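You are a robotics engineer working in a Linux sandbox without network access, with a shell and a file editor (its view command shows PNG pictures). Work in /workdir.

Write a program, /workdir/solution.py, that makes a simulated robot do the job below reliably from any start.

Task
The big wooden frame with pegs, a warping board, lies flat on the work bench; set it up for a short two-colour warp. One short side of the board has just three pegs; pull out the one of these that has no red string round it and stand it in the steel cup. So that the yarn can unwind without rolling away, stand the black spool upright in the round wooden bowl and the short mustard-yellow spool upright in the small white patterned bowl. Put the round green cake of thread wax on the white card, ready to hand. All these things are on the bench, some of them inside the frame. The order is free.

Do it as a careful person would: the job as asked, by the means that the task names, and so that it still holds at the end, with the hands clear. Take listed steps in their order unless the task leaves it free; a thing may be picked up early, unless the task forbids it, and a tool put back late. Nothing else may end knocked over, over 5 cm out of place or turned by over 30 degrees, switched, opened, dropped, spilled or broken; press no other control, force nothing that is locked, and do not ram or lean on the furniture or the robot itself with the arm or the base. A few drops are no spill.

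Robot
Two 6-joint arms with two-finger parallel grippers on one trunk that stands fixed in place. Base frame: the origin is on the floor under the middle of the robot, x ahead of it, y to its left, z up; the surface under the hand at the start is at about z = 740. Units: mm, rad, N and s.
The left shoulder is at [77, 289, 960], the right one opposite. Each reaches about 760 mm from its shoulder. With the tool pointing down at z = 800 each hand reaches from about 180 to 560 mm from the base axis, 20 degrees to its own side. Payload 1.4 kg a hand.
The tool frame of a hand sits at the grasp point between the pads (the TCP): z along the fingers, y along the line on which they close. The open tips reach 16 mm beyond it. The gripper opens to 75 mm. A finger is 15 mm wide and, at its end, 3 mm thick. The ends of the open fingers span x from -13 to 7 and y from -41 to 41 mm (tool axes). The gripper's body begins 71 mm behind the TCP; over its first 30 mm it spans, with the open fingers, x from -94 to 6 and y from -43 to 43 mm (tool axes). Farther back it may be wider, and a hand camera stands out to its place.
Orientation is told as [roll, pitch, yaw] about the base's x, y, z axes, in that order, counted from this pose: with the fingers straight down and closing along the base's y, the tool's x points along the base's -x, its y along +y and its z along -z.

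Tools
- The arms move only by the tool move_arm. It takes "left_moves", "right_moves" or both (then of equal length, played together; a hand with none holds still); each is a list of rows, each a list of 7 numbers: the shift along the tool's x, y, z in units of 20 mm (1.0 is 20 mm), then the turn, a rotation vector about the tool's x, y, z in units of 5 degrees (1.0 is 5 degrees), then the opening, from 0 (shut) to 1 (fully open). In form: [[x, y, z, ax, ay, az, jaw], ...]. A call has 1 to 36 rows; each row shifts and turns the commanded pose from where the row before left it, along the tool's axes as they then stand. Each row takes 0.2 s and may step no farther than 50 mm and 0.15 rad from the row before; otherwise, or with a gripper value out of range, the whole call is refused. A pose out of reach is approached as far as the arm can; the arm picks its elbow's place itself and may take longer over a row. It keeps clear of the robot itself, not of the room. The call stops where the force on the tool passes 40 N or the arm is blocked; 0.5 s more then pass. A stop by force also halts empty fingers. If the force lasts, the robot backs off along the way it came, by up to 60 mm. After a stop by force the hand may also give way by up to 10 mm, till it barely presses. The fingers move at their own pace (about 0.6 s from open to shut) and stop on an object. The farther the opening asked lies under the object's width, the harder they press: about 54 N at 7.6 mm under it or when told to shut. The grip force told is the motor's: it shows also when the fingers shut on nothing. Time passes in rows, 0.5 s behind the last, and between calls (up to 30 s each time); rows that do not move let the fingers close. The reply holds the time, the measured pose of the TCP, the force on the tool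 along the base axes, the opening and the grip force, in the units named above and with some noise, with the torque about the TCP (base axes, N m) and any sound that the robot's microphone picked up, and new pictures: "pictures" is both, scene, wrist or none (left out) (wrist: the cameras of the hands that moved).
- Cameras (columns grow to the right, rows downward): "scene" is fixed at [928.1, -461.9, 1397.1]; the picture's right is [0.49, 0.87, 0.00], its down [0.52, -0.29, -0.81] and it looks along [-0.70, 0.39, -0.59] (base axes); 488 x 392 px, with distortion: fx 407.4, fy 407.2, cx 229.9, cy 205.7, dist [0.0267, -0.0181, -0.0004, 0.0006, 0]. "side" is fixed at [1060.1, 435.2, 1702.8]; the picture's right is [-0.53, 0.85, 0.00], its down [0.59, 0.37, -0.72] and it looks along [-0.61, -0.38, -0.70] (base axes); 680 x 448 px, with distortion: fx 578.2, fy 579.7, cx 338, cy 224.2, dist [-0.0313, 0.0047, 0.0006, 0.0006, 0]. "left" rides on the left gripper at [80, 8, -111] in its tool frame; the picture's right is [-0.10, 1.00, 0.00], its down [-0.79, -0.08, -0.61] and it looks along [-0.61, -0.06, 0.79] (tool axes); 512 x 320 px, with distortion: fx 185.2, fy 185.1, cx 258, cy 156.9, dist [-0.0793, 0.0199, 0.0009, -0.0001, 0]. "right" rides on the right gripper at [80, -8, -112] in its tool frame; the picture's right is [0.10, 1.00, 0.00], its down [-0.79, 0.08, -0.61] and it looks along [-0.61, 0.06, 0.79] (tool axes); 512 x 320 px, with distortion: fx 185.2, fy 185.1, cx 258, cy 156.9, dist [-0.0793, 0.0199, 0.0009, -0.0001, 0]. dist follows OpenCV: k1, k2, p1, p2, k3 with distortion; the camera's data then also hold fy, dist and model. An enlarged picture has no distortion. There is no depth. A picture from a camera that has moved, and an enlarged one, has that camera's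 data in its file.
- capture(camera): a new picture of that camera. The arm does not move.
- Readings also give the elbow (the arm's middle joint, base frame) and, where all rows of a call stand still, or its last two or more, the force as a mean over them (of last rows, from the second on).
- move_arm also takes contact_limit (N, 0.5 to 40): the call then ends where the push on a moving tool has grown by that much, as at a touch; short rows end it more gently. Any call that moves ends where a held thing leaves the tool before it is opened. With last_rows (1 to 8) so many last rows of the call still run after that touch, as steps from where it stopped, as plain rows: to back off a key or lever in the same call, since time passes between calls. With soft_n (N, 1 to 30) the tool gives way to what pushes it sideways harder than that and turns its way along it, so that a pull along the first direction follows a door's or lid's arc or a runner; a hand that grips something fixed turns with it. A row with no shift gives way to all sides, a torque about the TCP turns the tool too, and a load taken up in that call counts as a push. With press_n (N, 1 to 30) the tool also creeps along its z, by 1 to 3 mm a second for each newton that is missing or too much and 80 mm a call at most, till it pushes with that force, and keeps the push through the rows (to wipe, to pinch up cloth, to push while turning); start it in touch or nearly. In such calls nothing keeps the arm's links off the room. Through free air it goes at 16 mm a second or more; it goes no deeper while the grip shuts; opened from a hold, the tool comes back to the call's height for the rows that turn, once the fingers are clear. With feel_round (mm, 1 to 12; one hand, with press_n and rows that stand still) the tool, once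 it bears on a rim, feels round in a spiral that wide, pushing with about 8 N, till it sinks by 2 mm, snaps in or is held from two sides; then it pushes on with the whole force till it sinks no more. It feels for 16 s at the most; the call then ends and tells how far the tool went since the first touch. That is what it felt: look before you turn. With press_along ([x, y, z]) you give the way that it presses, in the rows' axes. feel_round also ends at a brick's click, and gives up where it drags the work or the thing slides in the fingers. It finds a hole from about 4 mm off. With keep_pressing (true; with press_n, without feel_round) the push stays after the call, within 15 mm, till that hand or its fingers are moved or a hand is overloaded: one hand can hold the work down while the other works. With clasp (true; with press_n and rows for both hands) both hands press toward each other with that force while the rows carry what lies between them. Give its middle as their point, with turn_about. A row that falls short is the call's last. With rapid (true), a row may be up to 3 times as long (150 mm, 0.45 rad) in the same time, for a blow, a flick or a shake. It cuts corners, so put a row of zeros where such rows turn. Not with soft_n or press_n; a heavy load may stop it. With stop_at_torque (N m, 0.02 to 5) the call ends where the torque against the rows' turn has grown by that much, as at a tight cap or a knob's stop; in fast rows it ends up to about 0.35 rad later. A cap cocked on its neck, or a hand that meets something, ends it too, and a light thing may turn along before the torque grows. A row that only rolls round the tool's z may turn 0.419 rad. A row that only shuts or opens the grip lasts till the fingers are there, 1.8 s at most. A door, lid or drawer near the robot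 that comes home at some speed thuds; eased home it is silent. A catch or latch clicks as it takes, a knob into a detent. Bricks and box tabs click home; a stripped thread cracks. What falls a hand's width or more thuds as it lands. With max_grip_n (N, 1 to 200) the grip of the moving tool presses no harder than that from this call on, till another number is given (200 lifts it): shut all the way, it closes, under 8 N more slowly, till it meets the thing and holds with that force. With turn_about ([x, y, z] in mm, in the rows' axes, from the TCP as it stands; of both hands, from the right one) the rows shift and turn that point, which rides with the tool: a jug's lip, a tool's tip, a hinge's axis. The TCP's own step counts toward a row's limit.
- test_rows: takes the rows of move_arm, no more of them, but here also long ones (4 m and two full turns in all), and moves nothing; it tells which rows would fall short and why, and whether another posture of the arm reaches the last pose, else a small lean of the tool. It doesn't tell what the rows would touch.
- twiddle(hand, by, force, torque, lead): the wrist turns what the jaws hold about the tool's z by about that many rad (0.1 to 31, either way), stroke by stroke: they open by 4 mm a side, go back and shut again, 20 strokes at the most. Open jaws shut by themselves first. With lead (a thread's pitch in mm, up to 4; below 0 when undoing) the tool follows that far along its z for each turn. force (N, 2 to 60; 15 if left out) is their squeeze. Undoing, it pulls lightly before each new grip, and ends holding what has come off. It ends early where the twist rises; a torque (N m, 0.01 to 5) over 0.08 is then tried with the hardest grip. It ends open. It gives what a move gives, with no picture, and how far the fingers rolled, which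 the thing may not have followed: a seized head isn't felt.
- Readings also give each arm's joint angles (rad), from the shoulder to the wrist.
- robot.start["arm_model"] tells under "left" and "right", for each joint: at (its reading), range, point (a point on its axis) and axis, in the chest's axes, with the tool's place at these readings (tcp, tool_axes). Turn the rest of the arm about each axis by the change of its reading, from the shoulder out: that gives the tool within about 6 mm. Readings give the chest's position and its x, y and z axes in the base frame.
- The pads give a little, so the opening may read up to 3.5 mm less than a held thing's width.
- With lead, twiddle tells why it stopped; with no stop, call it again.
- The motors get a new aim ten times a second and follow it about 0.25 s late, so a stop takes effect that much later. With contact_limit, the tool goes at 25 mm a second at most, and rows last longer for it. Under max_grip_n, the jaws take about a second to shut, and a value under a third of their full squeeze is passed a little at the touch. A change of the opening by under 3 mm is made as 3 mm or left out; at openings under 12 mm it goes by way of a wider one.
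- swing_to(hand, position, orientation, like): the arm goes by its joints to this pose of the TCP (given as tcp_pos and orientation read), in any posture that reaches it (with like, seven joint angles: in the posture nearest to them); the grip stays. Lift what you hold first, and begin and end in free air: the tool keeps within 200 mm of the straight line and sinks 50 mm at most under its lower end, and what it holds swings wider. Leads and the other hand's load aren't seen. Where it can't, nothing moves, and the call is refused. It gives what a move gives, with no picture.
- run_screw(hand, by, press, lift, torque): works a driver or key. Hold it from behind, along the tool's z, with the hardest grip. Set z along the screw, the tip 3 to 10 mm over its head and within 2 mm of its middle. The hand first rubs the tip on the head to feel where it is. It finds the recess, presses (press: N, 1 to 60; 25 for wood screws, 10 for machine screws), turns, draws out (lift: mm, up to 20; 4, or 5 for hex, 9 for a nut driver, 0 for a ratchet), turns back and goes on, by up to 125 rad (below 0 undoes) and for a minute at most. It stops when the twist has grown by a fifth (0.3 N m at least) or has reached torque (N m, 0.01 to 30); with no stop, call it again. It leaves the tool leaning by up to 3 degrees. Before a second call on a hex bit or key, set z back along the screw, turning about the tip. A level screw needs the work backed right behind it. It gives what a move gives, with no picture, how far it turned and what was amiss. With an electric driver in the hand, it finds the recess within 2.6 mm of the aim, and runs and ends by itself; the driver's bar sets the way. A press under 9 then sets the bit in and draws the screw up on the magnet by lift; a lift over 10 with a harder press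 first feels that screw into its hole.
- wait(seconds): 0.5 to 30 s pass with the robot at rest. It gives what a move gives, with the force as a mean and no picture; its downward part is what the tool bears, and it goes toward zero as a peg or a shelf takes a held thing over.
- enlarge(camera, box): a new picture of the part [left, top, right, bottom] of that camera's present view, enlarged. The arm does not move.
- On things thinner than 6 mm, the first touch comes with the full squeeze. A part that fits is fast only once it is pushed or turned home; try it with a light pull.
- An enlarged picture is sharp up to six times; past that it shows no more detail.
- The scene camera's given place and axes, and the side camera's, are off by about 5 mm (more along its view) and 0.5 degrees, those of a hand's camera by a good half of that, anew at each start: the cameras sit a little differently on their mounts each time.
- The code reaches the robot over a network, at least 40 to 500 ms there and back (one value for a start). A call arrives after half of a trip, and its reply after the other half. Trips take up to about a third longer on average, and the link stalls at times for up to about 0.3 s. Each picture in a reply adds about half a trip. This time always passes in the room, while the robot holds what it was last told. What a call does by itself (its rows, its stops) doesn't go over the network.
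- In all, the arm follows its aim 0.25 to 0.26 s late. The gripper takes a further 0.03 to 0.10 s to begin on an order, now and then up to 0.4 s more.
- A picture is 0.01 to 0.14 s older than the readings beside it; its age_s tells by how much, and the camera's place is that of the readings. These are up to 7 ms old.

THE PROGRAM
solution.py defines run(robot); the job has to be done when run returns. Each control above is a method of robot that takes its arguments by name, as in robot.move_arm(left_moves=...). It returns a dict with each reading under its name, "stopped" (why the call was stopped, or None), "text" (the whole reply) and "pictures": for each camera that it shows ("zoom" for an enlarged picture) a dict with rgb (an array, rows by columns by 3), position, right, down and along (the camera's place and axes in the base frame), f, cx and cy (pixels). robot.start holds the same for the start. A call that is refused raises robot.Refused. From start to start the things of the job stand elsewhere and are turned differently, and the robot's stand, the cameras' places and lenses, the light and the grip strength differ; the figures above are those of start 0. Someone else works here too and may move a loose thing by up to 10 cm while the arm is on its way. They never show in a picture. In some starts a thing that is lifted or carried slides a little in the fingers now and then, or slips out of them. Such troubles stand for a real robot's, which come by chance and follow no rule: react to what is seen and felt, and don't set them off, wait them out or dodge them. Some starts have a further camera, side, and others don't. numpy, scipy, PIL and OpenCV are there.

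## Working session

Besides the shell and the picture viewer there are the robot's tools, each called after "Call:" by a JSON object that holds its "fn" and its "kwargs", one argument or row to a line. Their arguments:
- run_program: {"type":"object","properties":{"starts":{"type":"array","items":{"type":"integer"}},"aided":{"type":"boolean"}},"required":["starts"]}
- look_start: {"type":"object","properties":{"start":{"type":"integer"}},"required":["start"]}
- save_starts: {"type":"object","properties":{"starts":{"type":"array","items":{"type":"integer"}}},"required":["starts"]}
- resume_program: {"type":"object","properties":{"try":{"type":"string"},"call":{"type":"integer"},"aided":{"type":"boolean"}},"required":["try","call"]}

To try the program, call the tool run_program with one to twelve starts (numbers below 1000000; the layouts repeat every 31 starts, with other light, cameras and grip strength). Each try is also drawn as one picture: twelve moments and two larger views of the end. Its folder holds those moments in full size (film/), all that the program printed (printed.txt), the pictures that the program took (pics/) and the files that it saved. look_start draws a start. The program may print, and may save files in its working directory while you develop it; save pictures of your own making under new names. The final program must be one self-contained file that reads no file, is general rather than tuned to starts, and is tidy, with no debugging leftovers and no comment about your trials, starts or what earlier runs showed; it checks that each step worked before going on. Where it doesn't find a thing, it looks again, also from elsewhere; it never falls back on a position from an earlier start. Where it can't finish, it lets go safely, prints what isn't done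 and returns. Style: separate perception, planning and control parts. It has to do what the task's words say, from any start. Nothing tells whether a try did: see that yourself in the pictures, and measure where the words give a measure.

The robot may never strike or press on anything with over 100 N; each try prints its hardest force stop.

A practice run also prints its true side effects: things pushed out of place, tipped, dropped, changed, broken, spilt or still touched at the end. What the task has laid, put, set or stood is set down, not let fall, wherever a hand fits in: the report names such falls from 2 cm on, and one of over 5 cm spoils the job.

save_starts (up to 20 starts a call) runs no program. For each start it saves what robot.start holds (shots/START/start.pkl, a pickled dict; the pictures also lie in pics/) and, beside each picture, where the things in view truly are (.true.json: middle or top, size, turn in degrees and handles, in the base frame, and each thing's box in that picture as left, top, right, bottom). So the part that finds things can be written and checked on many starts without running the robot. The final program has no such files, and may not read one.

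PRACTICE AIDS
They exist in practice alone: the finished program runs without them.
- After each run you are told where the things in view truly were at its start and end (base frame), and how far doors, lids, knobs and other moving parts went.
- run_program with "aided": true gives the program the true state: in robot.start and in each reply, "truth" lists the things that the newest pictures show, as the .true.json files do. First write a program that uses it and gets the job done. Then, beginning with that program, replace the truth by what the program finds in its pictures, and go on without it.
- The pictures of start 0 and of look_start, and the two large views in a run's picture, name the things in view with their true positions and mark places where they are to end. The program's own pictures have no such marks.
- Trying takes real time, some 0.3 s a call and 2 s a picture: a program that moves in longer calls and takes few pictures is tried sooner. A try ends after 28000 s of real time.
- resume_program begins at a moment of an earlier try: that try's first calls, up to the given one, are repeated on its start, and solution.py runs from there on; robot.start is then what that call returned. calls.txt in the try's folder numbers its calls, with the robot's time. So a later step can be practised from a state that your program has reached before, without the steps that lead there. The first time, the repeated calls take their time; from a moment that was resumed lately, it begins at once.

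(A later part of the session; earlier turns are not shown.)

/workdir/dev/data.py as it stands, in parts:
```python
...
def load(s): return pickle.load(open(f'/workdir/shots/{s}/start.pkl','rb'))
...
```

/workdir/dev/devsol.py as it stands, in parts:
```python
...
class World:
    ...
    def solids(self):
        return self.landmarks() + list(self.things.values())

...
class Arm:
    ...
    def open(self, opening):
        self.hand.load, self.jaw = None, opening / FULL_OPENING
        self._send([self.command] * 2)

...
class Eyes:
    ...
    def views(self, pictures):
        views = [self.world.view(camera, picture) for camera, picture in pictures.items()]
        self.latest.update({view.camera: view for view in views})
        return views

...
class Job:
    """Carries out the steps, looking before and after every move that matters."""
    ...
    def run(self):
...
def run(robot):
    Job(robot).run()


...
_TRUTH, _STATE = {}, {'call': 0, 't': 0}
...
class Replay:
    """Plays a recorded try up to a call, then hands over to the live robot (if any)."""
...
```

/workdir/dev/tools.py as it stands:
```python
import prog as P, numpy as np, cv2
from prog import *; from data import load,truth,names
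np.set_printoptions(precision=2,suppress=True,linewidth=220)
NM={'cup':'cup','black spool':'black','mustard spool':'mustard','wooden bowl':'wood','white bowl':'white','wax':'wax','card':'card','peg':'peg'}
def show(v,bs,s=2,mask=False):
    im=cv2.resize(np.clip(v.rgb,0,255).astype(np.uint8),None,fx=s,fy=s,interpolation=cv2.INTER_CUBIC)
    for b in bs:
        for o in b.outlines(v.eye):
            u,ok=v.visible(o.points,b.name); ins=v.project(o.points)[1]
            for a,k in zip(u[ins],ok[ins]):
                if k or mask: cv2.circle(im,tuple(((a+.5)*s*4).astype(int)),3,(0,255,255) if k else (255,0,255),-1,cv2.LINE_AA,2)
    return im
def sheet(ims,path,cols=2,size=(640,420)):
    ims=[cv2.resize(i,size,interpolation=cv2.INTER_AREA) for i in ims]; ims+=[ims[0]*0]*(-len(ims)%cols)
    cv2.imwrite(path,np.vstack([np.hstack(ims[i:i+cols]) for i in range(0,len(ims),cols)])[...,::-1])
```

Call:
{"fn": "run_program", "kwargs": {
  "starts": [0,1,6,15,7],
  "aided": true
}}

```text
start 0: the program ran to its end; ended at 313 s after 265 calls; force stops 0; side effects: none; picture: runs/026_start0/film.png
truly, at the start (base frame, mm): idle peg middle [380.0, -144.0, 863.0], turned -90.0 degrees; steel cup top [360.0, 100.0, 744.0], turned -90.0 degrees; yarn spool middle [370.0, 260.0, 797.0], turned -90.0 degrees; wooden bowl top [500.0, 190.0, 747.0], turned -90.0 degrees; yarn spool middle [252.0, -371.0, 779.0], turned 102.0 degrees; patterned bowl top [389.0, -298.0, 744.0], turned 145.0 degrees; wax cake middle [420.0, 0.0, 748.0], turned -90.0 degrees; warp card middle [510.0, 70.0, 740.0], turned -86.0 degrees; steel cup middle [360.0, 100.0, 798.0], turned -90.0 degrees; wooden bowl middle [500.0, 190.0, 770.0], turned -90.0 degrees; patterned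 bowl middle [389.0, -298.0, 768.0], turned 145.0 degrees; warping board middle [515.0, 295.0, 776.0], turned -90.0 degrees; old warp slip middle [515.0, -75.0, 740.0], its own corners [[483.0, -9.0, 740.0], [472.0, -135.0, 740.0], [547.0, -142.0, 740.0], [558.0, -15.0, 740.0]], 100% lying open; zero key middle [562.0, -501.0, 775.0], slid to -0.0 (shut 0.0, open 4.0); end counter middle [550.0, -520.0, 757.0], turned -90.0 degrees; count key middle [562.0, -535.0, 775.0], slid to -0.0 (shut 0.0, open 4.0)
truly, at the end (base frame, mm): idle peg middle [673.0, -71.0, 749.0], turned 170.0 degrees; steel cup top [361.0, 100.0, 744.0], turned -90.0 degrees; yarn spool middle [502.0, 187.0, 803.0], turned -97.0 degrees; wooden bowl top [500.0, 190.0, 747.0], turned -90.0 degrees; yarn spool middle [392.0, -296.0, 782.0], turned 132.0 degrees; patterned bowl top [389.0, -298.0, 744.0], turned 145.0 degrees; wax cake middle [509.0, 71.0, 749.0], turned -150.0 degrees; warp card middle [509.0, 71.0, 740.0], turned -86.0 degrees; patterned bowl middle [389.0, -298.0, 768.0], turned 145.0 degrees; start ring middle [478.0, 437.0, 743.0], turned -90.0 degrees; warping board middle [515.0, 295.0, 776.0], turned -90.0 degrees; idle peg middle [312.0, 743.0, 840.0], turned -90.0 degrees; steel cup middle [361.0, 100.0, 798.0], turned -90.0 degrees; shuttle drawer middle [387.0, 457.0, 626.0], slid to 0.0 (shut 0.0, open 300.0); idle peg middle [381.0, 743.0, 841.0], turned -90.0 degrees; zero key middle [562.0, -501.0, 775.0], slid to -0.0 (shut 0.0, open 4.0)
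truly, parts that move: zero key slides from 0 (shut) to 4 (open) mm: -0 at the start, -0 to -0 on the way, -0 at the end; count key slides from 0 (shut) to 4 (open) mm: -0 at the start, -0 to -0 on the way, -0 at the end; tool drawer slides from 0 (shut) to 300 (open) mm: 0 at the start, 0 to 0 on the way, 0 at the end; shuttle drawer slides from 0 (shut) to 300 (open) mm: 0 at the start, 0 to 0 on the way, 0 at the end
Setback: the wax is not where it was.
Setback: DROPPED peg.
Setback: the peg cannot be taken.
Setback: the peg cannot be taken.
Setback: the peg cannot be taken.
Setback: the peg cannot be taken.
Setback: the peg cannot be taken.
Setback: the peg cannot be taken.
Setback: the peg cannot be taken.
Setback: the peg cannot be taken.
Setback: the peg cannot be taken.
Setback: the peg cannot be taken.
Setback: the peg cannot be taken.
Setback: the peg cannot be taken.
Setback: the peg cannot be taken.
Setback: the peg cannot be taken.
Not done: the peg is not at the cup.
undone ['peg'] cpu 67 calls 265 wax [0. 0.] t0 bla [ 2. -3.] t0 mus [3. 2.] t0 peg [ 312. -171.] t91

start 1: the program ran to its end; ended at 335 s after 254 calls; force stops 0; side effects: none; picture: runs/026_start1/film.png
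truly, at the start (base frame, mm): idle peg middle [430.0, -144.0, 863.0], turned -90.0 degrees; steel cup top [410.0, 100.0, 744.0], turned -90.0 degrees; yarn spool middle [420.0, 260.0, 797.0], turned -90.0 degrees; wooden bowl top [550.0, 190.0, 747.0], turned -90.0 degrees; yarn spool middle [358.0, -245.0, 779.0], turned 26.0 degrees; patterned bowl top [372.0, -353.0, 744.0], turned -110.0 degrees; wax cake middle [470.0, 0.0, 748.0], turned -90.0 degrees; warp card middle [560.0, 70.0, 740.0], turned -86.0 degrees; steel cup middle [410.0, 100.0, 798.0], turned -90.0 degrees; patterned bowl middle [372.0, -353.0, 768.0], turned -110.0 degrees; wooden bowl middle [550.0, 190.0, 770.0], turned -90.0 degrees; warping board middle [565.0, 295.0, 776.0], turned -90.0 degrees; old warp slip middle [565.0, -75.0, 740.0], its own corners [[533.0, -9.0, 740.0], [522.0, -135.0, 740.0], [597.0, -142.0, 740.0], [608.0, -15.0, 740.0]], 100% lying open; zero key middle [612.0, -501.0, 775.0], slid to -0.0 (shut 0.0, open 4.0); end counter middle [600.0, -520.0, 757.0], turned -90.0 degrees; count key middle [612.0, -535.0, 775.0], slid to -0.0 (shut 0.0, open 4.0)
truly, at the end (base frame, mm): idle peg middle [597.0, -8.0, 748.0], turned 37.0 degrees; steel cup top [410.0, 100.0, 744.0], turned -90.0 degrees; yarn spool middle [553.0, 187.0, 803.0], turned -97.0 degrees; wooden bowl top [550.0, 190.0, 747.0], turned -90.0 degrees; yarn spool middle [373.0, -352.0, 782.0], turned 41.0 degrees; patterned bowl top [372.0, -353.0, 744.0], turned -110.0 degrees; wax cake middle [571.0, 70.0, 749.0], turned -116.0 degrees; warp card middle [558.0, 69.0, 740.0], turned -86.0 degrees; patterned bowl middle [372.0, -353.0, 768.0], turned -110.0 degrees; start ring middle [528.0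, 437.0, 743.0], turned -90.0 degrees; idle peg middle [362.0, 743.0, 840.0], turned -90.0 degrees; steel cup middle [410.0, 100.0, 798.0], turned -90.0 degrees; warping board middle [564.0, 295.0, 776.0], turned -90.0 degrees; shuttle drawer middle [437.0, 457.0, 626.0], slid to 0.0 (shut 0.0, open 300.0); idle peg middle [431.0, 743.0, 841.0], turned -90.0 degrees; zero key middle [612.0, -501.0, 775.0], slid to -0.0 (shut 0.0, open 4.0)
truly, parts that move: zero key slides from 0 (shut) to 4 (open) mm: -0 at the start, -0 to -0 on the way, -0 at the end; count key slides from 0 (shut) to 4 (open) mm: -0 at the start, -0 to -0 on the way, -0 at the end; tool drawer slides from 0 (shut) to 300 (open) mm: 0 at the start, 0 to 0 on the way, 0 at the end; shuttle drawer slides from 0 (shut) to 300 (open) mm: 0 at the start, 0 to 0 on the way, 0 at the end
Setback: DROPPED peg.
Setback: the peg cannot be taken.
Setback: the peg cannot be taken.
Setback: the peg cannot be taken.
Setback: the peg cannot be taken.
Setback: the peg cannot be taken.
Setback: the peg cannot be taken.
Setback: the peg cannot be taken.
Setback: the peg cannot be taken.
Setback: the peg cannot be taken.
Setback: the peg cannot be taken.
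Setback: the peg cannot be taken.
Setback: the peg cannot be taken.
Setback: the peg cannot be taken.
Setback: the peg cannot be taken.
Not done: the peg is not at the cup.
undone ['peg'] cpu 62 calls 254 wax [13.  1.] t0 bla [ 3. -3.] t0 mus [1. 1.] t0 peg [ 187. -108.] t90

start 6: the program ran to its end; ended at 333 s after 271 calls; force stops 0; side effects: peg is still touched; picture: runs/026_start6/film.png
truly, at the start (base frame, mm): idle peg middle [430.0, -194.0, 863.0], turned -90.0 degrees; steel cup top [410.0, 50.0, 744.0], turned -90.0 degrees; yarn spool middle [420.0, 210.0, 797.0], turned -90.0 degrees; wooden bowl top [550.0, 140.0, 747.0], turned -90.0 degrees; yarn spool middle [317.0, -373.0, 779.0], turned -126.0 degrees; patterned bowl top [421.0, -403.0, 744.0], turned 3.0 degrees; wax cake middle [470.0, -50.0, 748.0], turned -90.0 degrees; warp card middle [560.0, 20.0, 740.0], turned -86.0 degrees; steel cup middle [410.0, 50.0, 798.0], turned -90.0 degrees; patterned bowl middle [421.0, -403.0, 768.0], turned 3.0 degrees; wooden bowl middle [550.0, 140.0, 770.0], turned -90.0 degrees; warping board middle [565.0, 245.0, 776.0], turned -90.0 degrees; zero key middle [612.0, -551.0, 775.0], slid to -0.0 (shut 0.0, open 4.0); end counter middle [600.0, -570.0, 757.0], turned -90.0 degrees; old warp slip middle [565.0, -125.0, 740.0], its own corners [[533.0, -59.0, 740.0], [522.0, -185.0, 740.0], [597.0, -192.0, 740.0], [608.0, -65.0, 740.0]], 100% lying open; count key middle [612.0, -585.0, 775.0], slid to -0.0 (shut 0.0, open 4.0)
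truly, at the end (base frame, mm): idle peg middle [133.0, -23.0, 148.0], turned 153.0 degrees; steel cup top [410.0, 50.0, 744.0], turned -90.0 degrees; yarn spool middle [553.0, 137.0, 803.0], turned -90.0 degrees; wooden bowl top [550.0, 140.0, 747.0], turned -90.0 degrees; yarn spool middle [424.0, -401.0, 782.0], turned -42.0 degrees; patterned bowl top [421.0, -403.0, 744.0], turned 4.0 degrees; wax cake middle [561.0, 18.0, 749.0], turned -112.0 degrees; warp card middle [560.0, 20.0, 740.0], turned -86.0 degrees; patterned bowl middle [421.0, -403.0, 768.0], turned 4.0 degrees; idle peg middle [362.0, 693.0, 840.0], turned -90.0 degrees; start ring middle [528.0, 387.0, 743.0], turned -90.0 degrees; idle peg middle [431.0, 693.0, 841.0], turned -90.0 degrees; shuttle drawer middle [436.0, 407.0, 626.0], slid to 0.0 (shut 0.0, open 300.0); warping board middle [564.0, 245.0, 776.0], turned -90.0 degrees; tool drawer middle [436.0, -268.0, 626.0], slid to 0.0 (shut 0.0, open 300.0); steel cup middle [410.0, 50.0, 798.0], turned -90.0 degrees
truly, parts that move: zero key slides from 0 (shut) to 4 (open) mm: -0 at the start, -0 to -0 on the way, -0 at the end; count key slides from 0 (shut) to 4 (open) mm: -0 at the start, -0 to -0 on the way, -0 at the end; tool drawer slides from 0 (shut) to 300 (open) mm: 0 at the start, 0 to 0 on the way, 0 at the end; shuttle drawer slides from 0 (shut) to 300 (open) mm: 0 at the start, 0 to 0 on the way, 0 at the end
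Setback: DROPPED peg.
Setback: the peg is nowhere to be seen.
Setback: the peg is not where it was.
Setback: the peg cannot be taken.
Setback: the peg cannot be taken.
Setback: the peg cannot be taken.
Setback: the peg cannot be taken.
Setback: the peg cannot be taken.
Setback: the peg cannot be taken.
Setback: the peg cannot be taken.
Setback: the peg cannot be taken.
Setback: the peg cannot be taken.
Setback: the peg cannot be taken.
Setback: the peg cannot be taken.
Setback: the peg cannot be taken.
Not done: the peg is not at the cup.
undone ['peg'] cpu 85 calls 271 wax [ 1. -2.] t0 bla [ 3. -3.] t0 mus [3. 2.] t0 peg [-277.  -73.] t90

start 15: the program ran to its end; ended at 268 s after 243 calls; force stops 0; side effects: none; picture: runs/026_start15/film.png
truly, at the start (base frame, mm): idle peg middle [480.0, -194.0, 863.0], turned -90.0 degrees; steel cup top [460.0, 50.0, 744.0], turned -90.0 degrees; yarn spool middle [470.0, 210.0, 797.0], turned -90.0 degrees; wooden bowl top [600.0, 140.0, 747.0], turned -90.0 degrees; yarn spool middle [324.0, -408.0, 779.0], turned -60.0 degrees; patterned bowl top [477.0, -416.0, 744.0], turned 64.0 degrees; wax cake middle [520.0, -50.0, 748.0], turned -90.0 degrees; warp card middle [610.0, 20.0, 740.0], turned -86.0 degrees; steel cup middle [460.0, 50.0, 798.0], turned -90.0 degrees; patterned bowl middle [477.0, -416.0, 768.0], turned 64.0 degrees; tool drawer middle [486.0, -268.0, 626.0], slid to 0.0 (shut 0.0, open 300.0); end peg middle [687.0, -195.0, 866.0], turned -90.0 degrees; wooden bowl middle [600.0, 140.0, 770.0], turned -90.0 degrees; old warp slip middle [615.0, -125.0, 740.0], its own corners [[583.0, -59.0, 740.0], [572.0, -185.0, 740.0], [647.0, -192.0, 740.0], [658.0, -65.0,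 740.0]], 100% lying open; pencil middle [650.0, -215.0, 744.0], turned -2.0 degrees; warping board middle [615.0, 245.0, 776.0], turned -90.0 degrees
truly, at the end (base frame, mm): idle peg middle [539.0, 19.0, 748.0], turned -66.0 degrees; steel cup top [460.0, 50.0, 744.0], turned -90.0 degrees; yarn spool middle [601.0, 139.0, 803.0], turned -90.0 degrees; wooden bowl top [600.0, 140.0, 747.0], turned -90.0 degrees; yarn spool middle [480.0, -416.0, 782.0], turned -52.0 degrees; patterned bowl top [477.0, -416.0, 744.0], turned 64.0 degrees; wax cake middle [613.0, 22.0, 749.0], turned -105.0 degrees; warp card middle [611.0, 20.0, 740.0], turned -86.0 degrees; patterned bowl middle [477.0, -416.0, 768.0], turned 64.0 degrees; idle peg middle [412.0, 693.0, 840.0], turned -90.0 degrees; idle peg middle [481.0, 693.0, 841.0], turned -90.0 degrees; start ring middle [578.0, 387.0, 743.0], turned -90.0 degrees; shuttle drawer middle [486.0, 407.0, 626.0], slid to 0.0 (shut 0.0, open 300.0); steel cup middle [460.0, 50.0, 798.0], turned -90.0 degrees; warping board middle [614.0, 245.0, 776.0], turned -90.0 degrees
truly, parts that move: tool drawer slides from 0 (shut) to 300 (open) mm: 0 at the start, 0 to 0 on the way, 0 at the end; shuttle drawer slides from 0 (shut) to 300 (open) mm: 0 at the start, 0 to 0 on the way, 0 at the end; zero key slides from 0 (shut) to 4 (open) mm: -0 at the start, -0 to -0 on the way, -0 at the end; count key slides from 0 (shut) to 4 (open) mm: -0 at the start, -0 to -0 on the way, -0 at the end
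Setback: DROPPED peg.
Setback: the peg cannot be taken.
Setback: the peg cannot be taken.
Setback: the peg cannot be taken.
Setback: the peg cannot be taken.
Setback: the peg cannot be taken.
Setback: the peg cannot be taken.
Setback: the peg cannot be taken.
Setback: the peg cannot be taken.
Setback: the peg cannot be taken.
Setback: the peg cannot be taken.
Setback: the peg cannot be taken.
Setback: the peg cannot be taken.
Setback: the peg cannot be taken.
Setback: the peg cannot be taken.
Not done: the peg is not at the cup.
undone ['peg'] cpu 58 calls 243 wax [2. 2.] t0 bla [ 1. -1.] t0 mus [3. 0.] t0 peg [ 79. -31.] t90

start 7: the program ran to its end; ended at 230 s after 164 calls; force stops 0; side effects: none; picture: runs/026_start7/film.png
truly, at the start (base frame, mm): idle peg middle [430.0, -144.0, 863.0], turned -90.0 degrees; steel cup top [410.0, 100.0, 744.0], turned -90.0 degrees; yarn spool middle [420.0, 260.0, 797.0], turned -90.0 degrees; wooden bowl top [550.0, 190.0, 747.0], turned -90.0 degrees; yarn spool middle [277.0, -238.0, 779.0], turned 123.0 degrees; patterned bowl top [409.0, -365.0, 744.0], turned 78.0 degrees; wax cake middle [470.0, 0.0, 748.0], turned -90.0 degrees; warp card middle [560.0, 70.0, 740.0], turned -86.0 degrees; steel cup middle [410.0, 100.0, 798.0], turned -90.0 degrees; patterned bowl middle [409.0, -365.0, 768.0], turned 78.0 degrees; wooden bowl middle [550.0, 190.0, 770.0], turned -90.0 degrees; zero key middle [612.0, -501.0, 775.0], slid to -0.0 (shut 0.0, open 4.0); end counter middle [600.0, -520.0, 757.0], turned -90.0 degrees; count key middle [612.0, -535.0, 775.0], slid to -0.0 (shut 0.0, open 4.0); warping board middle [565.0, 295.0, 776.0], turned -90.0 degrees; old warp slip middle [565.0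, -75.0, 740.0], its own corners [[533.0, -9.0, 740.0], [522.0, -135.0, 740.0], [597.0, -142.0, 740.0], [608.0, -15.0, 740.0]], 100% lying open
truly, at the end (base frame, mm): idle peg middle [366.0, 107.0, 828.0], turned -69.0 degrees; steel cup top [410.0, 100.0, 744.0], turned -90.0 degrees; yarn spool middle [555.0, 187.0, 803.0], turned -98.0 degrees; wooden bowl top [550.0, 190.0, 747.0], turned -90.0 degrees; yarn spool middle [408.0, -365.0, 782.0], turned 92.0 degrees; patterned bowl top [409.0, -365.0, 744.0], turned 78.0 degrees; wax cake middle [560.0, 68.0, 749.0], turned -111.0 degrees; warp card middle [559.0, 70.0, 740.0], turned -86.0 degrees; patterned bowl middle [409.0, -365.0, 768.0], turned 78.0 degrees; start ring middle [528.0, 437.0, 743.0], turned -90.0 degrees; idle peg middle [362.0, 743.0, 840.0], turned -90.0 degrees; steel cup middle [410.0, 100.0, 798.0], turned -90.0 degrees; warping board middle [564.0, 295.0, 776.0], turned -90.0 degrees; idle peg middle [431.0, 743.0, 841.0], turned -90.0 degrees; wooden bowl middle [550.0, 190.0, 770.0], turned -90.0 degrees; zero key middle [612.0, -501.0, 775.0], slid to -0.0 (shut 0.0, open 4.0)
truly, parts that move: zero key slides from 0 (shut) to 4 (open) mm: -0 at the start, -0 to -0 on the way, -0 at the end; count key slides from 0 (shut) to 4 (open) mm: -0 at the start, -0 to -0 on the way, -0 at the end; tool drawer slides from 0 (shut) to 300 (open) mm: 0 at the start, 0 to 0 on the way, 0 at the end
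Setback: DROPPED peg.
undone [] cpu 41 calls 164 wax [ 1. -2.] t0 bla [ 5. -3.] t0 mus [-1.  0.] t0 peg [-44.   7.] t0
```

```bash
cd /workdir/dev; export OMP_NUM_THREADS=1; for s in 0 1 15 7; do grep -A4 "DROPPED" ../runs/026_start$s/trace.txt | grep look | head -2 | cut -c1-170; done; cat > mk_drop.py <<'P'
"""Replays a try with the program itself up to just after the drop, and stores the world and views."""
import sys,pickle; sys.path.insert(0,'/workdir/dev')
import devsol as D
from tools import show, sheet
D._STATE['quiet']=True; D.DROP=(sys.argv[2],)
old=D.Job.transfer
def tr(job,name):
    if D._STATE.get('dropped'):
        pickle.dump((job.world,list(job.eyes.latest.values()),D._TRUTH),open('/workdir/dev/looks/drop_%s.pk'%sys.argv[1],'wb')); raise SystemExit('saved')
    old(job,name)
D.Job.transfer=tr
D.run(D.Replay(sys.argv[1]))
P
(for s in 0 1 6; do python mk_drop.py 026_start$s peg | tail -2 | head -1; done) & (for s in 15 7; do python mk_drop.py 026_start$s peg | tail -2 | head -1; done); wait; cat > t_d.py <<'P'
import pickle,sys
from devsol import *
from tools import show, sheet
ims=[]
for s in (0,1,15,7):
    W,V,T=pickle.load(open('looks/drop_026_start%d.pk'%s,'rb'))
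    ims+=[show(v,W.solids(),2,True) for v in V if v.camera in('scene','side')]
sheet(ims,'../viz/a.png',4,(480,380))
P
python t_d.py
```

```text
[174 248s] look left,right,scene,side  cpu 3.9  sight bla,car,cup,mus,peg,wax,whi,woo | 
[180 255s] look left,right,scene,side  cpu 0.9  sight bla,car,cup,mus,peg,wax,whi,woo | 
[159 248s] look left,right,scene,side  cpu 3.2 MISSING ['peg'] sight bla,car,cup,mus,wax,whi,woo | 
[163 256s] look left,scene,side  cpu 2.9  sight bla,car,cup,mus,peg,wax,whi,woo | 
[152 208s] look left,right,scene,side  cpu 3.9  sight bla,car,cup,mus,peg,wax,whi,woo | 
[158 214s] look left,right,scene,side  cpu 0.9  sight bla,car,cup,mus,peg,wax,whi,woo | 
[161 222s] look left,right,scene,side  cpu 3.8  sight bla,car,cup,mus,peg,wax,whi,woo | peg [18.  -8.4 -4.5] tilt 16/0
[164 230s] look scene,side  cpu 1.0  sight bla,car,cup,mus,wax,whi,woo | peg [18.  -8.4 -4.5] tilt 16/0
saved
saved
saved
saved
saved
```

View /workdir/viz/a.png

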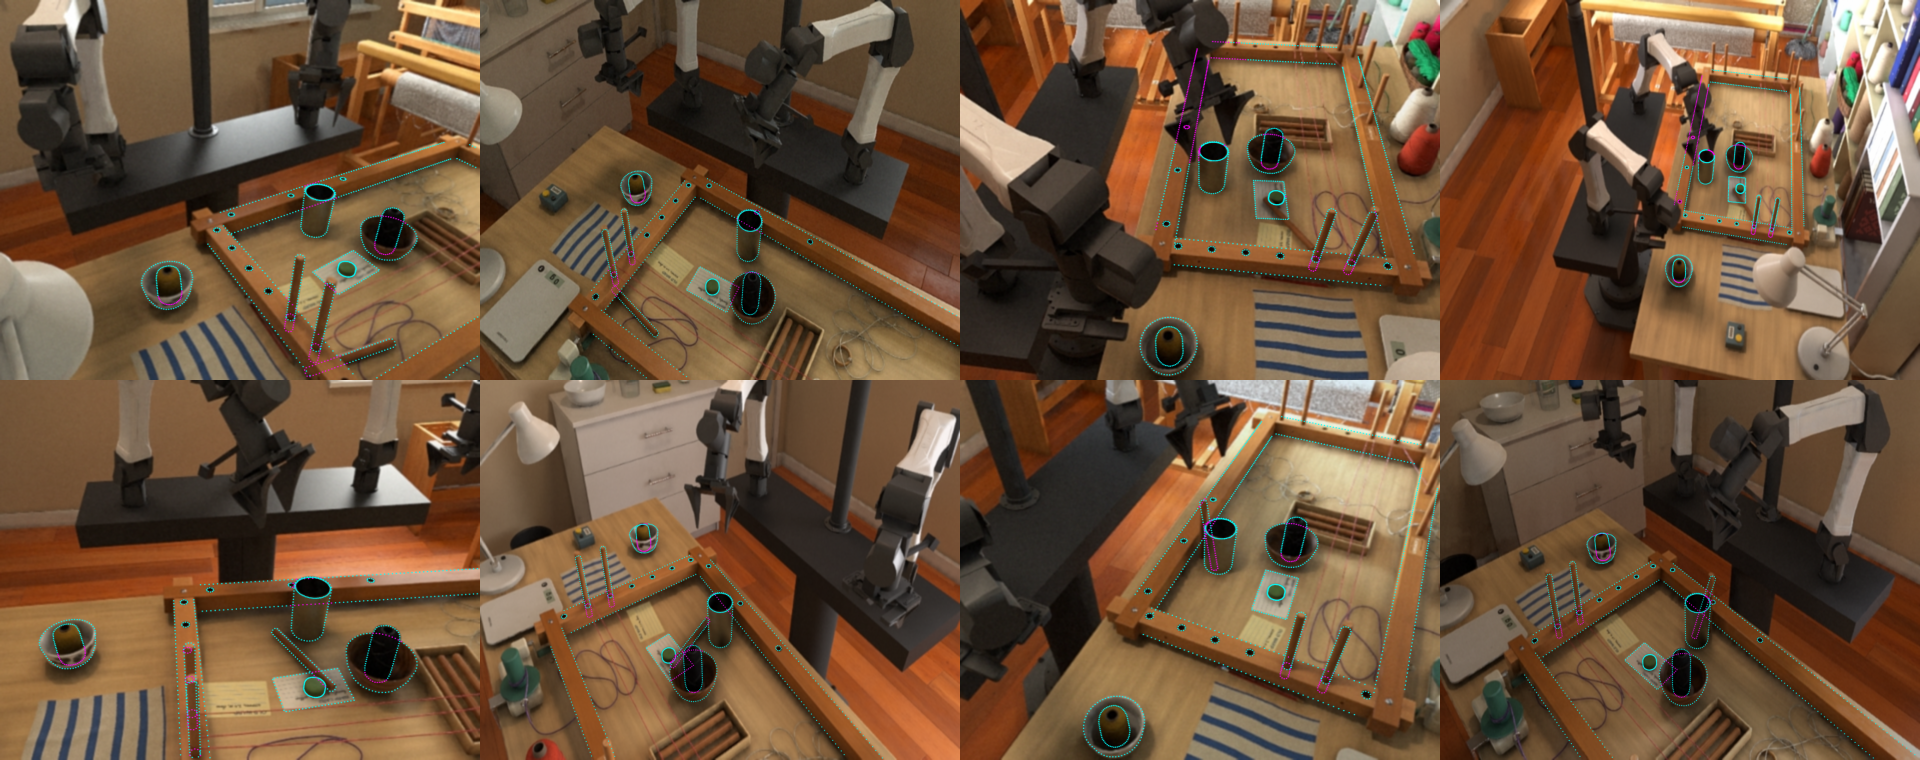

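```bash
cd /workdir; ls; wc -l parts/*.py; cat dev/build.sh
```

```text
dev
parts
pics
runs
shots
solution.py
start0
viz
  127 parts/0_head.py
  328 parts/1_models.py
  266 parts/2_view.py
  430 parts/3_world.py
  224 parts/4_plan.py
  408 parts/5_control.py
 1783 total
cat /workdir/parts/[0-9]_*.py > /workdir/dev/prog.py
if [ "$1" = final ]; then cp /workdir/dev/prog.py /workdir/solution.py
else python - <<'P'
h=open('/workdir/dev/hooks.py').read().replace("exec(open('/workdir/dev/traces.py').read())",open('/workdir/dev/traces.py').read())
open('/workdir/dev/devsol.py','w').write(open('/workdir/dev/prog.py').read()+h)
P
[ "$1" = dev ] && cp /workdir/dev/devsol.py /workdir/solution.py
fi
true
```

```bash
cd /workdir; cat parts/0_head.py parts/1_models.py
```

```text
"""Set up a warping board: idle peg into the cup, spools into their bowls, wax onto the card.

Perception fits shape models to the pictures; the wooden frame serves as the landmark that tells
where each camera, and so each hand, truly is.  Planning picks an arm, a grasp and a way that are
in reach and clear of everything known.  Control moves in short legs, looks after each one and
checks every step.  Units are mm, rad and N; poses are 4x4 matrices in the base frame.
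"""
import contextlib
import itertools
from collections import namedtuple

import cv2
import numpy as np
from scipy.spatial import ConvexHull
from scipy.spatial.transform import Rotation

BENCH_Z = 740.0
UP = np.array([0.0, 0.0, 1.0])
FLAT = 1 - UP
SIDES = ("left", "right")
FULL_OPENING = 75.0


# ======================================================================================
# Geometry
# ======================================================================================

def length(v):
    return np.linalg.norm(v, axis=-1)


def unit(v):
    return v / np.maximum(length(v), 1e-9)[..., None]


def dot(a, b):
    return np.sum(a * b, axis=-1)


def spin(vector):
    return Rotation.from_rotvec(vector).as_matrix()


def frame(rotation=np.eye(3), origin=(0, 0, 0)):
    pose = np.eye(4)
    pose[:3, :3], pose[:3, 3] = rotation, origin
    return pose


def inverse(pose):
    return frame(pose[:3, :3].T, -pose[:3, :3].T @ pose[:3, 3])


def to_world(pose, points):
    """Points given in the pose's axes, in the base frame; a stack of poses gives a stack of results."""
    origin = pose[:3, 3] if pose.ndim == 2 else pose[..., None, :3, 3]
    return np.asarray(points) @ np.swapaxes(pose[..., :3, :3], -1, -2) + origin


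def to_local(pose, points):
    return (np.asarray(points) - pose[:3, 3]) @ pose[:3, :3]


def shifted(pose, shift):
    return frame(pose[:3, :3], pose[:3, 3] + shift)


def twisted(pose, twist, pivot=None):
    """The pose turned by twist[:3] about the pivot (its own origin by default), shifted by twist[3:].

    Stacks of poses or of twists give a stack.
    """
    pivot = pose[..., :3, 3] if pivot is None else pivot
    move = np.zeros(twist.shape[:-1] + (4, 4)) + np.eye(4)
    move[..., :3, :3] = spin(twist[..., :3].reshape(-1, 3)).reshape(twist.shape[:-1] + (3, 3))
    move[..., :3, 3] = pivot - dot(move[..., :3, :3], pivot[..., None, :]) + twist[..., 3:]
    return move @ pose


def twist_between(start, end):
    turn = Rotation.from_matrix(end[:3, :3] @ start[:3, :3].T).as_rotvec()
    return np.concatenate([turn, end[:3, 3] - start[:3, 3]])


def between(start, end, shares):
    """The poses at these shares of the straight way from start to end."""
    return twisted(start, np.outer(shares, twist_between(start, end)))


def sampled(way, count):
    """That many poses on each leg of the way."""
    return np.vstack([between(a, b, np.linspace(0, 1, count)) for a, b in zip(way, way[1:])])


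def tool_axes(roll, pitch, yaw):
    return Rotation.from_euler("xyz", [roll, pitch, yaw]).as_matrix() @ np.diag([-1.0, 1.0, -1.0])


def angle_from_up(direction):
    return np.arccos(np.clip(direction[2], -1, 1))


def grid(*axes):
    return np.stack(np.meshgrid(*axes, indexing="ij"), -1).reshape(-1, len(axes)).astype(float)


def ring(radius, height, count=24):
    angles = np.arange(count) * 2 * np.pi / count
    return np.column_stack([radius * np.cos(angles), radius * np.sin(angles), np.full(count, height)])


def slack(turn, shift, axes=np.eye(3)):
    """Standard deviations of a pose about and along these axes, as the factor of a covariance."""
    return np.kron(np.eye(2), axes) * np.concatenate([np.broadcast_to(turn, 3), np.broadcast_to(shift, 3)])


def across(direction):
    """Two unit vectors square to the direction(s) and to each other."""
    first = unit(np.cross(direction, [0.31, 0.95, 0.04]))
    return first, np.cross(direction, first)


def box_distance(beyond):
    """Signed distance from a box, given how far the point lies beyond it along each axis."""
    return length(np.maximum(beyond, 0)) + np.minimum(beyond.max(-1), 0)


# ======================================================================================
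# Models of the things and of the robot
# ======================================================================================

# Mean and spread of (log R/G, log B/G, log G), counted from the colour of the bench top.
COLOURS = {
    "bench": ((0, 0, -0.1), (0.06, 0.09, 0.40)),
    "beech": ((0.27, -0.25, -0.40), (0.07, 0.17, 0.50)),
    "hole": ((0.08, 0.10, -1.70), (0.25, 0.30, 0.50)),
    "mustard": ((0.10, -0.67, -0.90), (0.10, 0.16, 0.75)),
    "black": ((-0.15, 0.34, -2.10), (0.13, 0.15, 0.50)),
    "green": ((-0.43, -0.18, -0.25), (0.09, 0.13, 0.50)),
    "white": ((-0.17, 0.31, -0.30), (0.08, 0.06, 0.90)),
    "paper": ((-0.19, 0.30, 0.40), (0.05, 0.06, 0.35)),
    "walnut": ((0.24, -0.14, -1.50), (0.07, 0.45, 0.50)),
    "steel": ((-0.04, -0.02, -0.65), (0.06, 0.09, 0.35)),
    "gloom": ((-0.14, 0.28, -2.05), (0.25, 0.20, 0.45)),
}

Outline = namedtuple("Outline", "colour points tangents outward")


def silhouette(colour, vertices, eye, count=64):
    """Evenly spaced points on the outline of a convex solid as it is seen from the eye."""
    middle = vertices.mean(0)
    sight = unit(middle - eye)
    rays = vertices - eye
    flat = rays @ np.column_stack(across(sight)) / np.maximum(rays @ sight, 5)[:, None]
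    order = cv2.convexHull((1000 * flat).astype(np.float32), returnPoints=False).ravel()
    order = np.append(order, order[0])
    run = np.append(0, np.cumsum(length(np.diff(flat[order], axis=0))))
    at = (np.arange(count) + 0.5) * run[-1] / count
    piece = np.searchsorted(run, at) - 1
    start, end = vertices[order[piece]], vertices[order[piece + 1]]
    points = start + (end - start) * ((at - run[piece]) / np.diff(run)[piece])[:, None]
    return Outline(colour, points, unit(end - start), unit(points - middle))


class Shape:
    """A convex solid with its origin under its middle; a vessel also has a floor and a mouth."""

    def __init__(self, colour, layers, floor=None, mouth_colour=None):
        self.colour, self.floor, self.mouth_colour = colour, floor, mouth_colour
        self.vertices = layers.reshape(-1, 3)
        self.height = self.vertices[:, 2].max()
        self.radius = length(self.vertices[:, :2]).max()
        self.tall = self.height > 2 * self.radius
        self.mouth = layers[-1] * [0.945, 0.945, 1]
        self.pieces = [layers[:, ::3].reshape(-1, 3)] if len(layers) > 1 else []
        if floor:
            self.pieces = [np.roll(layers, -i, axis=1)[:, :4:3].reshape(-1, 3) for i in range(0, 36, 3)]


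def turned(*profile):
    """The rings of a solid of revolution, from (radius, height) pairs."""
    return np.array([ring(radius, height, 36) for radius, height in profile])


SHAPES = {
    "peg": Shape("beech", turned((7.4, 0), (7.4, 174), (6.2, 176))),
    "cup": Shape("steel", turned((30, 0), (32.3, 5), (35, 115)), floor=4, mouth_colour="gloom"),
    "black spool": Shape("black", turned((15.5, 0), (20.3, 6), (22.2, 18), (22.2, 96), (20.4, 106), (13, 113))),
    "mustard spool": Shape("mustard", turned((18, 0), (22.8, 5), (24.4, 15), (23.3, 60), (21.6, 70), (11, 77))),
    "wooden bowl": Shape("walnut", turned((29, 0), (45.6, 16), (54.8, 36), (59.6, 59)), floor=7),
    "white bowl": Shape("white", turned((24, 0), (37.5, 10), (45, 28), (50, 56)), floor=4),
    "wax": Shape("green", turned((16, 0), (18.6, 2), (18.5, 13), (14.5, 16))),
    "card": Shape("paper", grid([-38, 38], [-63.5, 63.5], [0.3])[None]),
}
SHAPES["fixed peg"] = SHAPES["peg"]
TUBE_RADIUS = 11  # A spool's core tube sticks out of its top by 3 mm and is flush with its bottom.

GOALS = {"wax": "card", "black spool": "wooden bowl", "mustard spool": "white bowl", "peg": "cup"}

STANDING = slack(0, [1, 1, 0])
LYING = slack([0, 0, 0.02], [1, 1, 0])
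LEANING = slack([0.015, 0.015, 0], [1, 1, 0.5])
IN_HOLE = slack(0, [0, 0, 0.1])

# A pose in which a thing may be set down, the height of the rim around it, and how the thing may move there.
Seat = namedtuple("Seat", "pose rim freedom")


def lying_pose(shape):
    """The pose in which the shape lies along the x axis with its middle over the origin."""
    return frame(spin([0, np.pi / 2, 0]), [-shape.height / 2, 0, shape.radius])


class Body:
    """A thing of known shape at an estimated pose, with the ways in which its support lets it move."""

    def __init__(self, name, pose, freedom=STANDING):
        self.name, self.pose, self.freedom, self.shape = name, pose, freedom, SHAPES[name]

    @property
    def foot(self):
        return self.pose[:3, 3]

    @property
    def axis(self):
        return self.pose[:3, 2]

    @property
    def middle(self):
        return self.foot + self.axis * self.shape.height / 2

    pivot = middle

    @property
    def upright(self):
        """Whether it stands rather than lies."""
        return self.axis[2] > 0.7

    @property
    def floor(self):
        """The middle of the face on which something stands that is put in or on the thing."""
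        return self.foot + self.axis * (self.shape.floor or self.shape.height)

    @property
    def seat(self):
        rim = self.foot[2] + self.shape.height - self.floor[2]
        return Seat(frame(origin=self.floor), rim, LEANING if self.shape.floor else STANDING)

    def end_for_end(self):
        """The same lying thing, turned the other way round."""
        return Body(self.name, twisted(self.pose, np.append(np.pi * UP, 0 * UP), self.middle), self.freedom)

    def pieces(self):
        return [to_world(self.pose, piece) for piece in self.shape.pieces]

    def outlines(self, eye):
        found = [silhouette(self.shape.colour, to_world(self.pose, self.shape.vertices), eye)]
        mouth = to_world(self.pose, self.shape.mouth)
        if self.shape.mouth_colour and unit(eye - mouth[0]) @ self.axis > 0.15:
            found.append(silhouette(self.shape.mouth_colour, mouth, eye))
        return found

    def spheres(self):
        """Spheres (x, y, z, radius) in the thing's own axes that fill it."""
        height, radius = self.shape.height, self.shape.radius
        if not self.shape.tall:
            return np.column_stack([ring(radius - height / 2, height / 2, 6), np.full(6, height / 2)])
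        return grid([0], [0], np.linspace(radius, height - radius, int(height / radius / 1.5) + 1), [radius])

    def distance(self, points):
        """Signed distance of the points from the thing, taken as a cylinder or, if a vessel, as a tube."""
        local = to_local(self.pose, points)
        half = self.shape.height / 2
        outside = length(local[..., :2]) - self.shape.radius
        if self.shape.floor:
            outside = np.maximum(outside, -4 - outside)
        return box_distance(np.stack([outside, np.abs(local[..., 2] - half) - half], -1))


# The frame, in its own axes: the origin is the first hole on top of the three-peg side, x runs
# along that side and y toward the other short side.  A rail is given by two opposite corners.
RAILS = np.array([
    [[-86, -20.2, -40], [494, 21, 0]],
    [[-86, 860, -40], [494, 901.5, 0]],
    [[-53.4, -42, -39.7], [-13.2, 923, 2]],
    [[430.6, -42, -38.7], [470.8, 923, 2]],
])
PEG_HOLES = grid(69.0 * np.arange(7), [0.4], [0])
OTHER_HOLES = grid([-33.3], 56.4 + 173.6 * np.arange(3), [2])
HOLE_RADIUS, HOLE_DEPTH = 7.3, 31.5
FRAME_AT_REST = frame(spin([-0.0240, -0.0107, 0]), [0, 0, BENCH_Z + 65.3])


class Board:
    """The wooden frame: four rails with holes."""

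    name = "frame"

    def __init__(self, pose):
        self.pose = pose

    @property
    def pivot(self):
        return self.pose[:3, 3]

    def pieces(self):
        for low, high in RAILS:
            step = np.where(high - low > 100, (high - low) / 16, 0)
            for i in range(16):
                yield to_world(self.pose, grid(*zip(low + i * step, high - (15 - i) * step)))

    def outlines(self, eye):
        eye, axes = to_local(self.pose, eye), np.eye(3)
        parts = {"beech": [], "hole": []}
        for low, high in RAILS:
            along = int(np.argmax(high - low))
            sideways, middle, half = axes[1 - along], (low + high) / 2, (high - low) / 2
            for out, up in itertools.product((sideways, -sideways), (UP, -UP)):
                corner = middle + (out + up) * (half - 0.4)
                if ((eye - corner) @ out > 0) != ((eye - corner) @ up > 0):
                    points = corner + np.outer(np.arange(80 - half[along], half[along] - 80, 9), axes[along])
                    parts["beech"].append(np.broadcast_arrays(points, axes[along], out + up))
        spokes = ring(1, 0, 10)
        for hole in np.vstack([PEG_HOLES, OTHER_HOLES]):
            if unit(eye - hole)[2] > 0.3:
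                parts["hole"].append((hole + HOLE_RADIUS * spokes - 0.5 * UP, np.cross(UP, spokes), spokes))
        merged = {colour: np.concatenate(found, axis=1) @ self.pose[:3, :3].T
                  for colour, found in parts.items() if found}
        return [Outline(colour, points + self.pivot, *rest) for colour, (points, *rest) in merged.items()]

    def probes(self, eye):
        """Points that should look like the rails (weight 1) and points just beside them (weight -1)."""
        points = []
        for low, high in RAILS:
            along = np.eye(3)[np.argmax(high - low)]
            middles = (low + high) / 2 + np.outer(np.linspace(-0.38, 0.38, 24), along * (high - low))
            beside = unit(np.cross(along, middles - to_local(self.pose, eye)))
            half_width = 20 * np.abs(beside).sum(axis=1, keepdims=True)
            points.append(np.stack([middles + k * half_width * beside for k in (-1.5, -0.6, 0.6, 1.5)], 1))
        points = np.vstack(points).reshape(-1, 3)
        return to_world(self.pose, points), np.tile([-1, 1, 1, -1], len(points) // 4)

    def peg_pose(self, hole):
        return self.pose @ frame(origin=PEG_HOLES[hole] - HOLE_DEPTH * UP)

    def distance(self, points):
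        local = to_local(self.pose, points)[..., None, :]
        return box_distance(np.maximum(RAILS[:, 0] - local, local - RAILS[:, 1])).min(-1)


def finger_vertices(opening, sign):
    """Corners of one wedge-shaped finger in the tool's axes."""
    tip = grid([-13, 7], sign * (opening / 2 + np.array([0, 3.5])), [16])
    root = grid([-94, 7], sign * (opening / 2 + np.array([0, 27])), [-71])
    return np.vstack([tip, root])


def finger_spheres(opening):
    """Spheres (x, y, z, radius) in the tool's axes that fill the fingers."""
    wedge = [(14, (-10, 4), 2), (2, (-14, 3), 3.5), (-14, (-24, -10, 2), 5.5),
             (-40, (-48, -24, -2), 9), (-66, (-84, -58, -32, -6), 13.5)]
    return np.array([(x, sign * (opening / 2 + radius), z, radius)
                     for z, xs, radius in wedge for x in xs for sign in (-1, 1)])


PALM_BOX = grid([-94, 6], [-64, 64], [-68, -135])
HAND_SPHERES = np.vstack([
    grid([-80, -44, -8], [-32, 0, 32], [-87], [16]),
    grid([-44], [0], [-115, -150, -190], [32]), [(-100, 0, -166, 42), (-44, 0, -240, 48)],
    grid([0, 20, 40, 60], [0], [-122], [10]), [(86, 0, -119, 24)],
])
TRUNK = np.array([[-200, -430, 0], [120, 430, 950]])

Posture = namedtuple("Posture", "angles points twists")


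class Linkage:
    """An arm's kinematics: a turning base, three parallel joints and a wrist with two joints."""

    ELBOW_RANGE = (0.55, 2.72)
    SOFTNESS = np.array([1, 1, 1, 2, 8, 8])

    def __init__(self, start, side):
        model = start["arm_model"][side]
        chest = frame(np.transpose(start["chest axes"]), start["chest position"])
        moving = np.diff(model["range"])[:, 0] > 0
        points = to_world(chest, np.array(model["point"])[moving])
        axes = unit(np.array(model["axis"])[moving] @ chest[:3, :3].T)
        tool = chest @ frame(Rotation.from_matrix(np.transpose(model["tool_axes"])).as_matrix(), model["tcp"])
        wrist = points[5] + axes[5] * ((points[4] - points[5]) @ axes[5])
        self.wrist = to_local(tool, wrist)
        self.base = points[0] * FLAT + points[1] * UP
        self.links = length(np.diff([self.base, *points[1:4], wrist], axis=0))
        own = self.posture(tool)
        signs = np.sign(dot(own.twists[:, :3], axes))
        travel = np.array(model["range"])[moving]
        travel[2] = self.ELBOW_RANGE
        travel -= np.array(model["at"])[moving, None]
        self.limits = np.sort(own.angles[:, None] + signs[:, None] * travel, axis=1)

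    def posture(self, poses):
        """The joints' angles and places, and the twist that each gives the tool, at a pose or a stack of them."""
        offset, upper, fore, last = self.links
        pointing, wrist = poses[..., :3, 2], poses[..., :3, :3] @ self.wrist + poses[..., :3, 3]
        radial = unit((wrist - self.base) * FLAT)
        normal = np.cross(UP, radial)
        link = unit(pointing - normal * dot(pointing, normal)[..., None])
        swivel = np.cross(link, normal)
        shoulder, knuckle = self.base + offset * radial, wrist - last * link
        span = knuckle - shoulder
        bend = np.arccos(np.clip((dot(span, span) - upper ** 2 - fore ** 2) / (2 * upper * fore), -1, 1))
        lean = (np.arctan2(dot(span, radial), span[..., 2])
                - np.arctan2(fore * np.sin(bend), upper + fore * np.cos(bend)))
        elbow = shoulder + upper * (np.sin(lean)[..., None] * radial + np.cos(lean)[..., None] * UP)
        angles = [np.arctan2(radial[..., 1], radial[..., 0]), lean, bend,
                  np.arctan2(dot(link, radial), link[..., 2]) % (2 * np.pi) - lean - bend,
                  np.arcsin(np.clip(dot(np.cross(link, pointing), swivel), -1, 1)),
                  np.arctan2(dot(swivel, poses[..., :3, 1]), -dot(swivel, poses[..., :3, 0]))]
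        points = np.stack(np.broadcast_arrays(self.base, shoulder, elbow, knuckle, wrist, wrist), -2)
        axes = np.stack(np.broadcast_arrays(UP, normal, normal, normal, swivel, pointing), -2)
        twists = np.concatenate([axes, np.cross(axes, poses[..., None, :3, 3] - points)], -1)
        return Posture(np.stack(angles, -1), points, twists)

    def between(self, start, end, shares):
        """The poses at these shares of the way from start to end on which all joints turn evenly."""
        first, poses = self.posture(start), start
        turns = self.posture(end).angles - first.angles
        for turn, twist, point in zip(turns[::-1], first.twists[::-1], first.points[::-1]):
            poses = twisted(poses, np.outer(shares, np.append(turn * twist[:3], 0 * UP)), point)
        return poses

    def stray(self, pose, direction):
        """The twist off its line that the soft arm makes for each mm that a force bends it in this direction."""
        twists = self.posture(pose).twists
        bend = (self.SOFTNESS * (twists[:, 3:] @ direction)) @ twists
        return bend / (bend[3:] @ direction) - np.append(np.zeros(3), direction)

    def margin(self, poses):
        """How far the most strained joint is from its limit; below 0 the pose is out of reach."""
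        angles = self.posture(poses).angles
        return np.minimum(angles - self.limits[:, 0], self.limits[:, 1] - angles).min(-1)

    def spheres(self, pose):
        """Spheres that fill the upper arm and the forearm."""
        joints = self.posture(pose).points
        points = np.vstack([np.linspace(joints[1], joints[2], 7), np.linspace(joints[2], joints[3], 7)])
        return np.column_stack([points, np.full(len(points), 48.0)])


def placed(poses, spheres):
    """Spheres that are given in the axes of the pose (or of each of a stack), in the base frame."""
    centres = to_world(poses, spheres[:, :3])
    return np.concatenate([centres, np.broadcast_to(spheres[:, 3:], centres.shape[:-1] + (1,))], -1)
```

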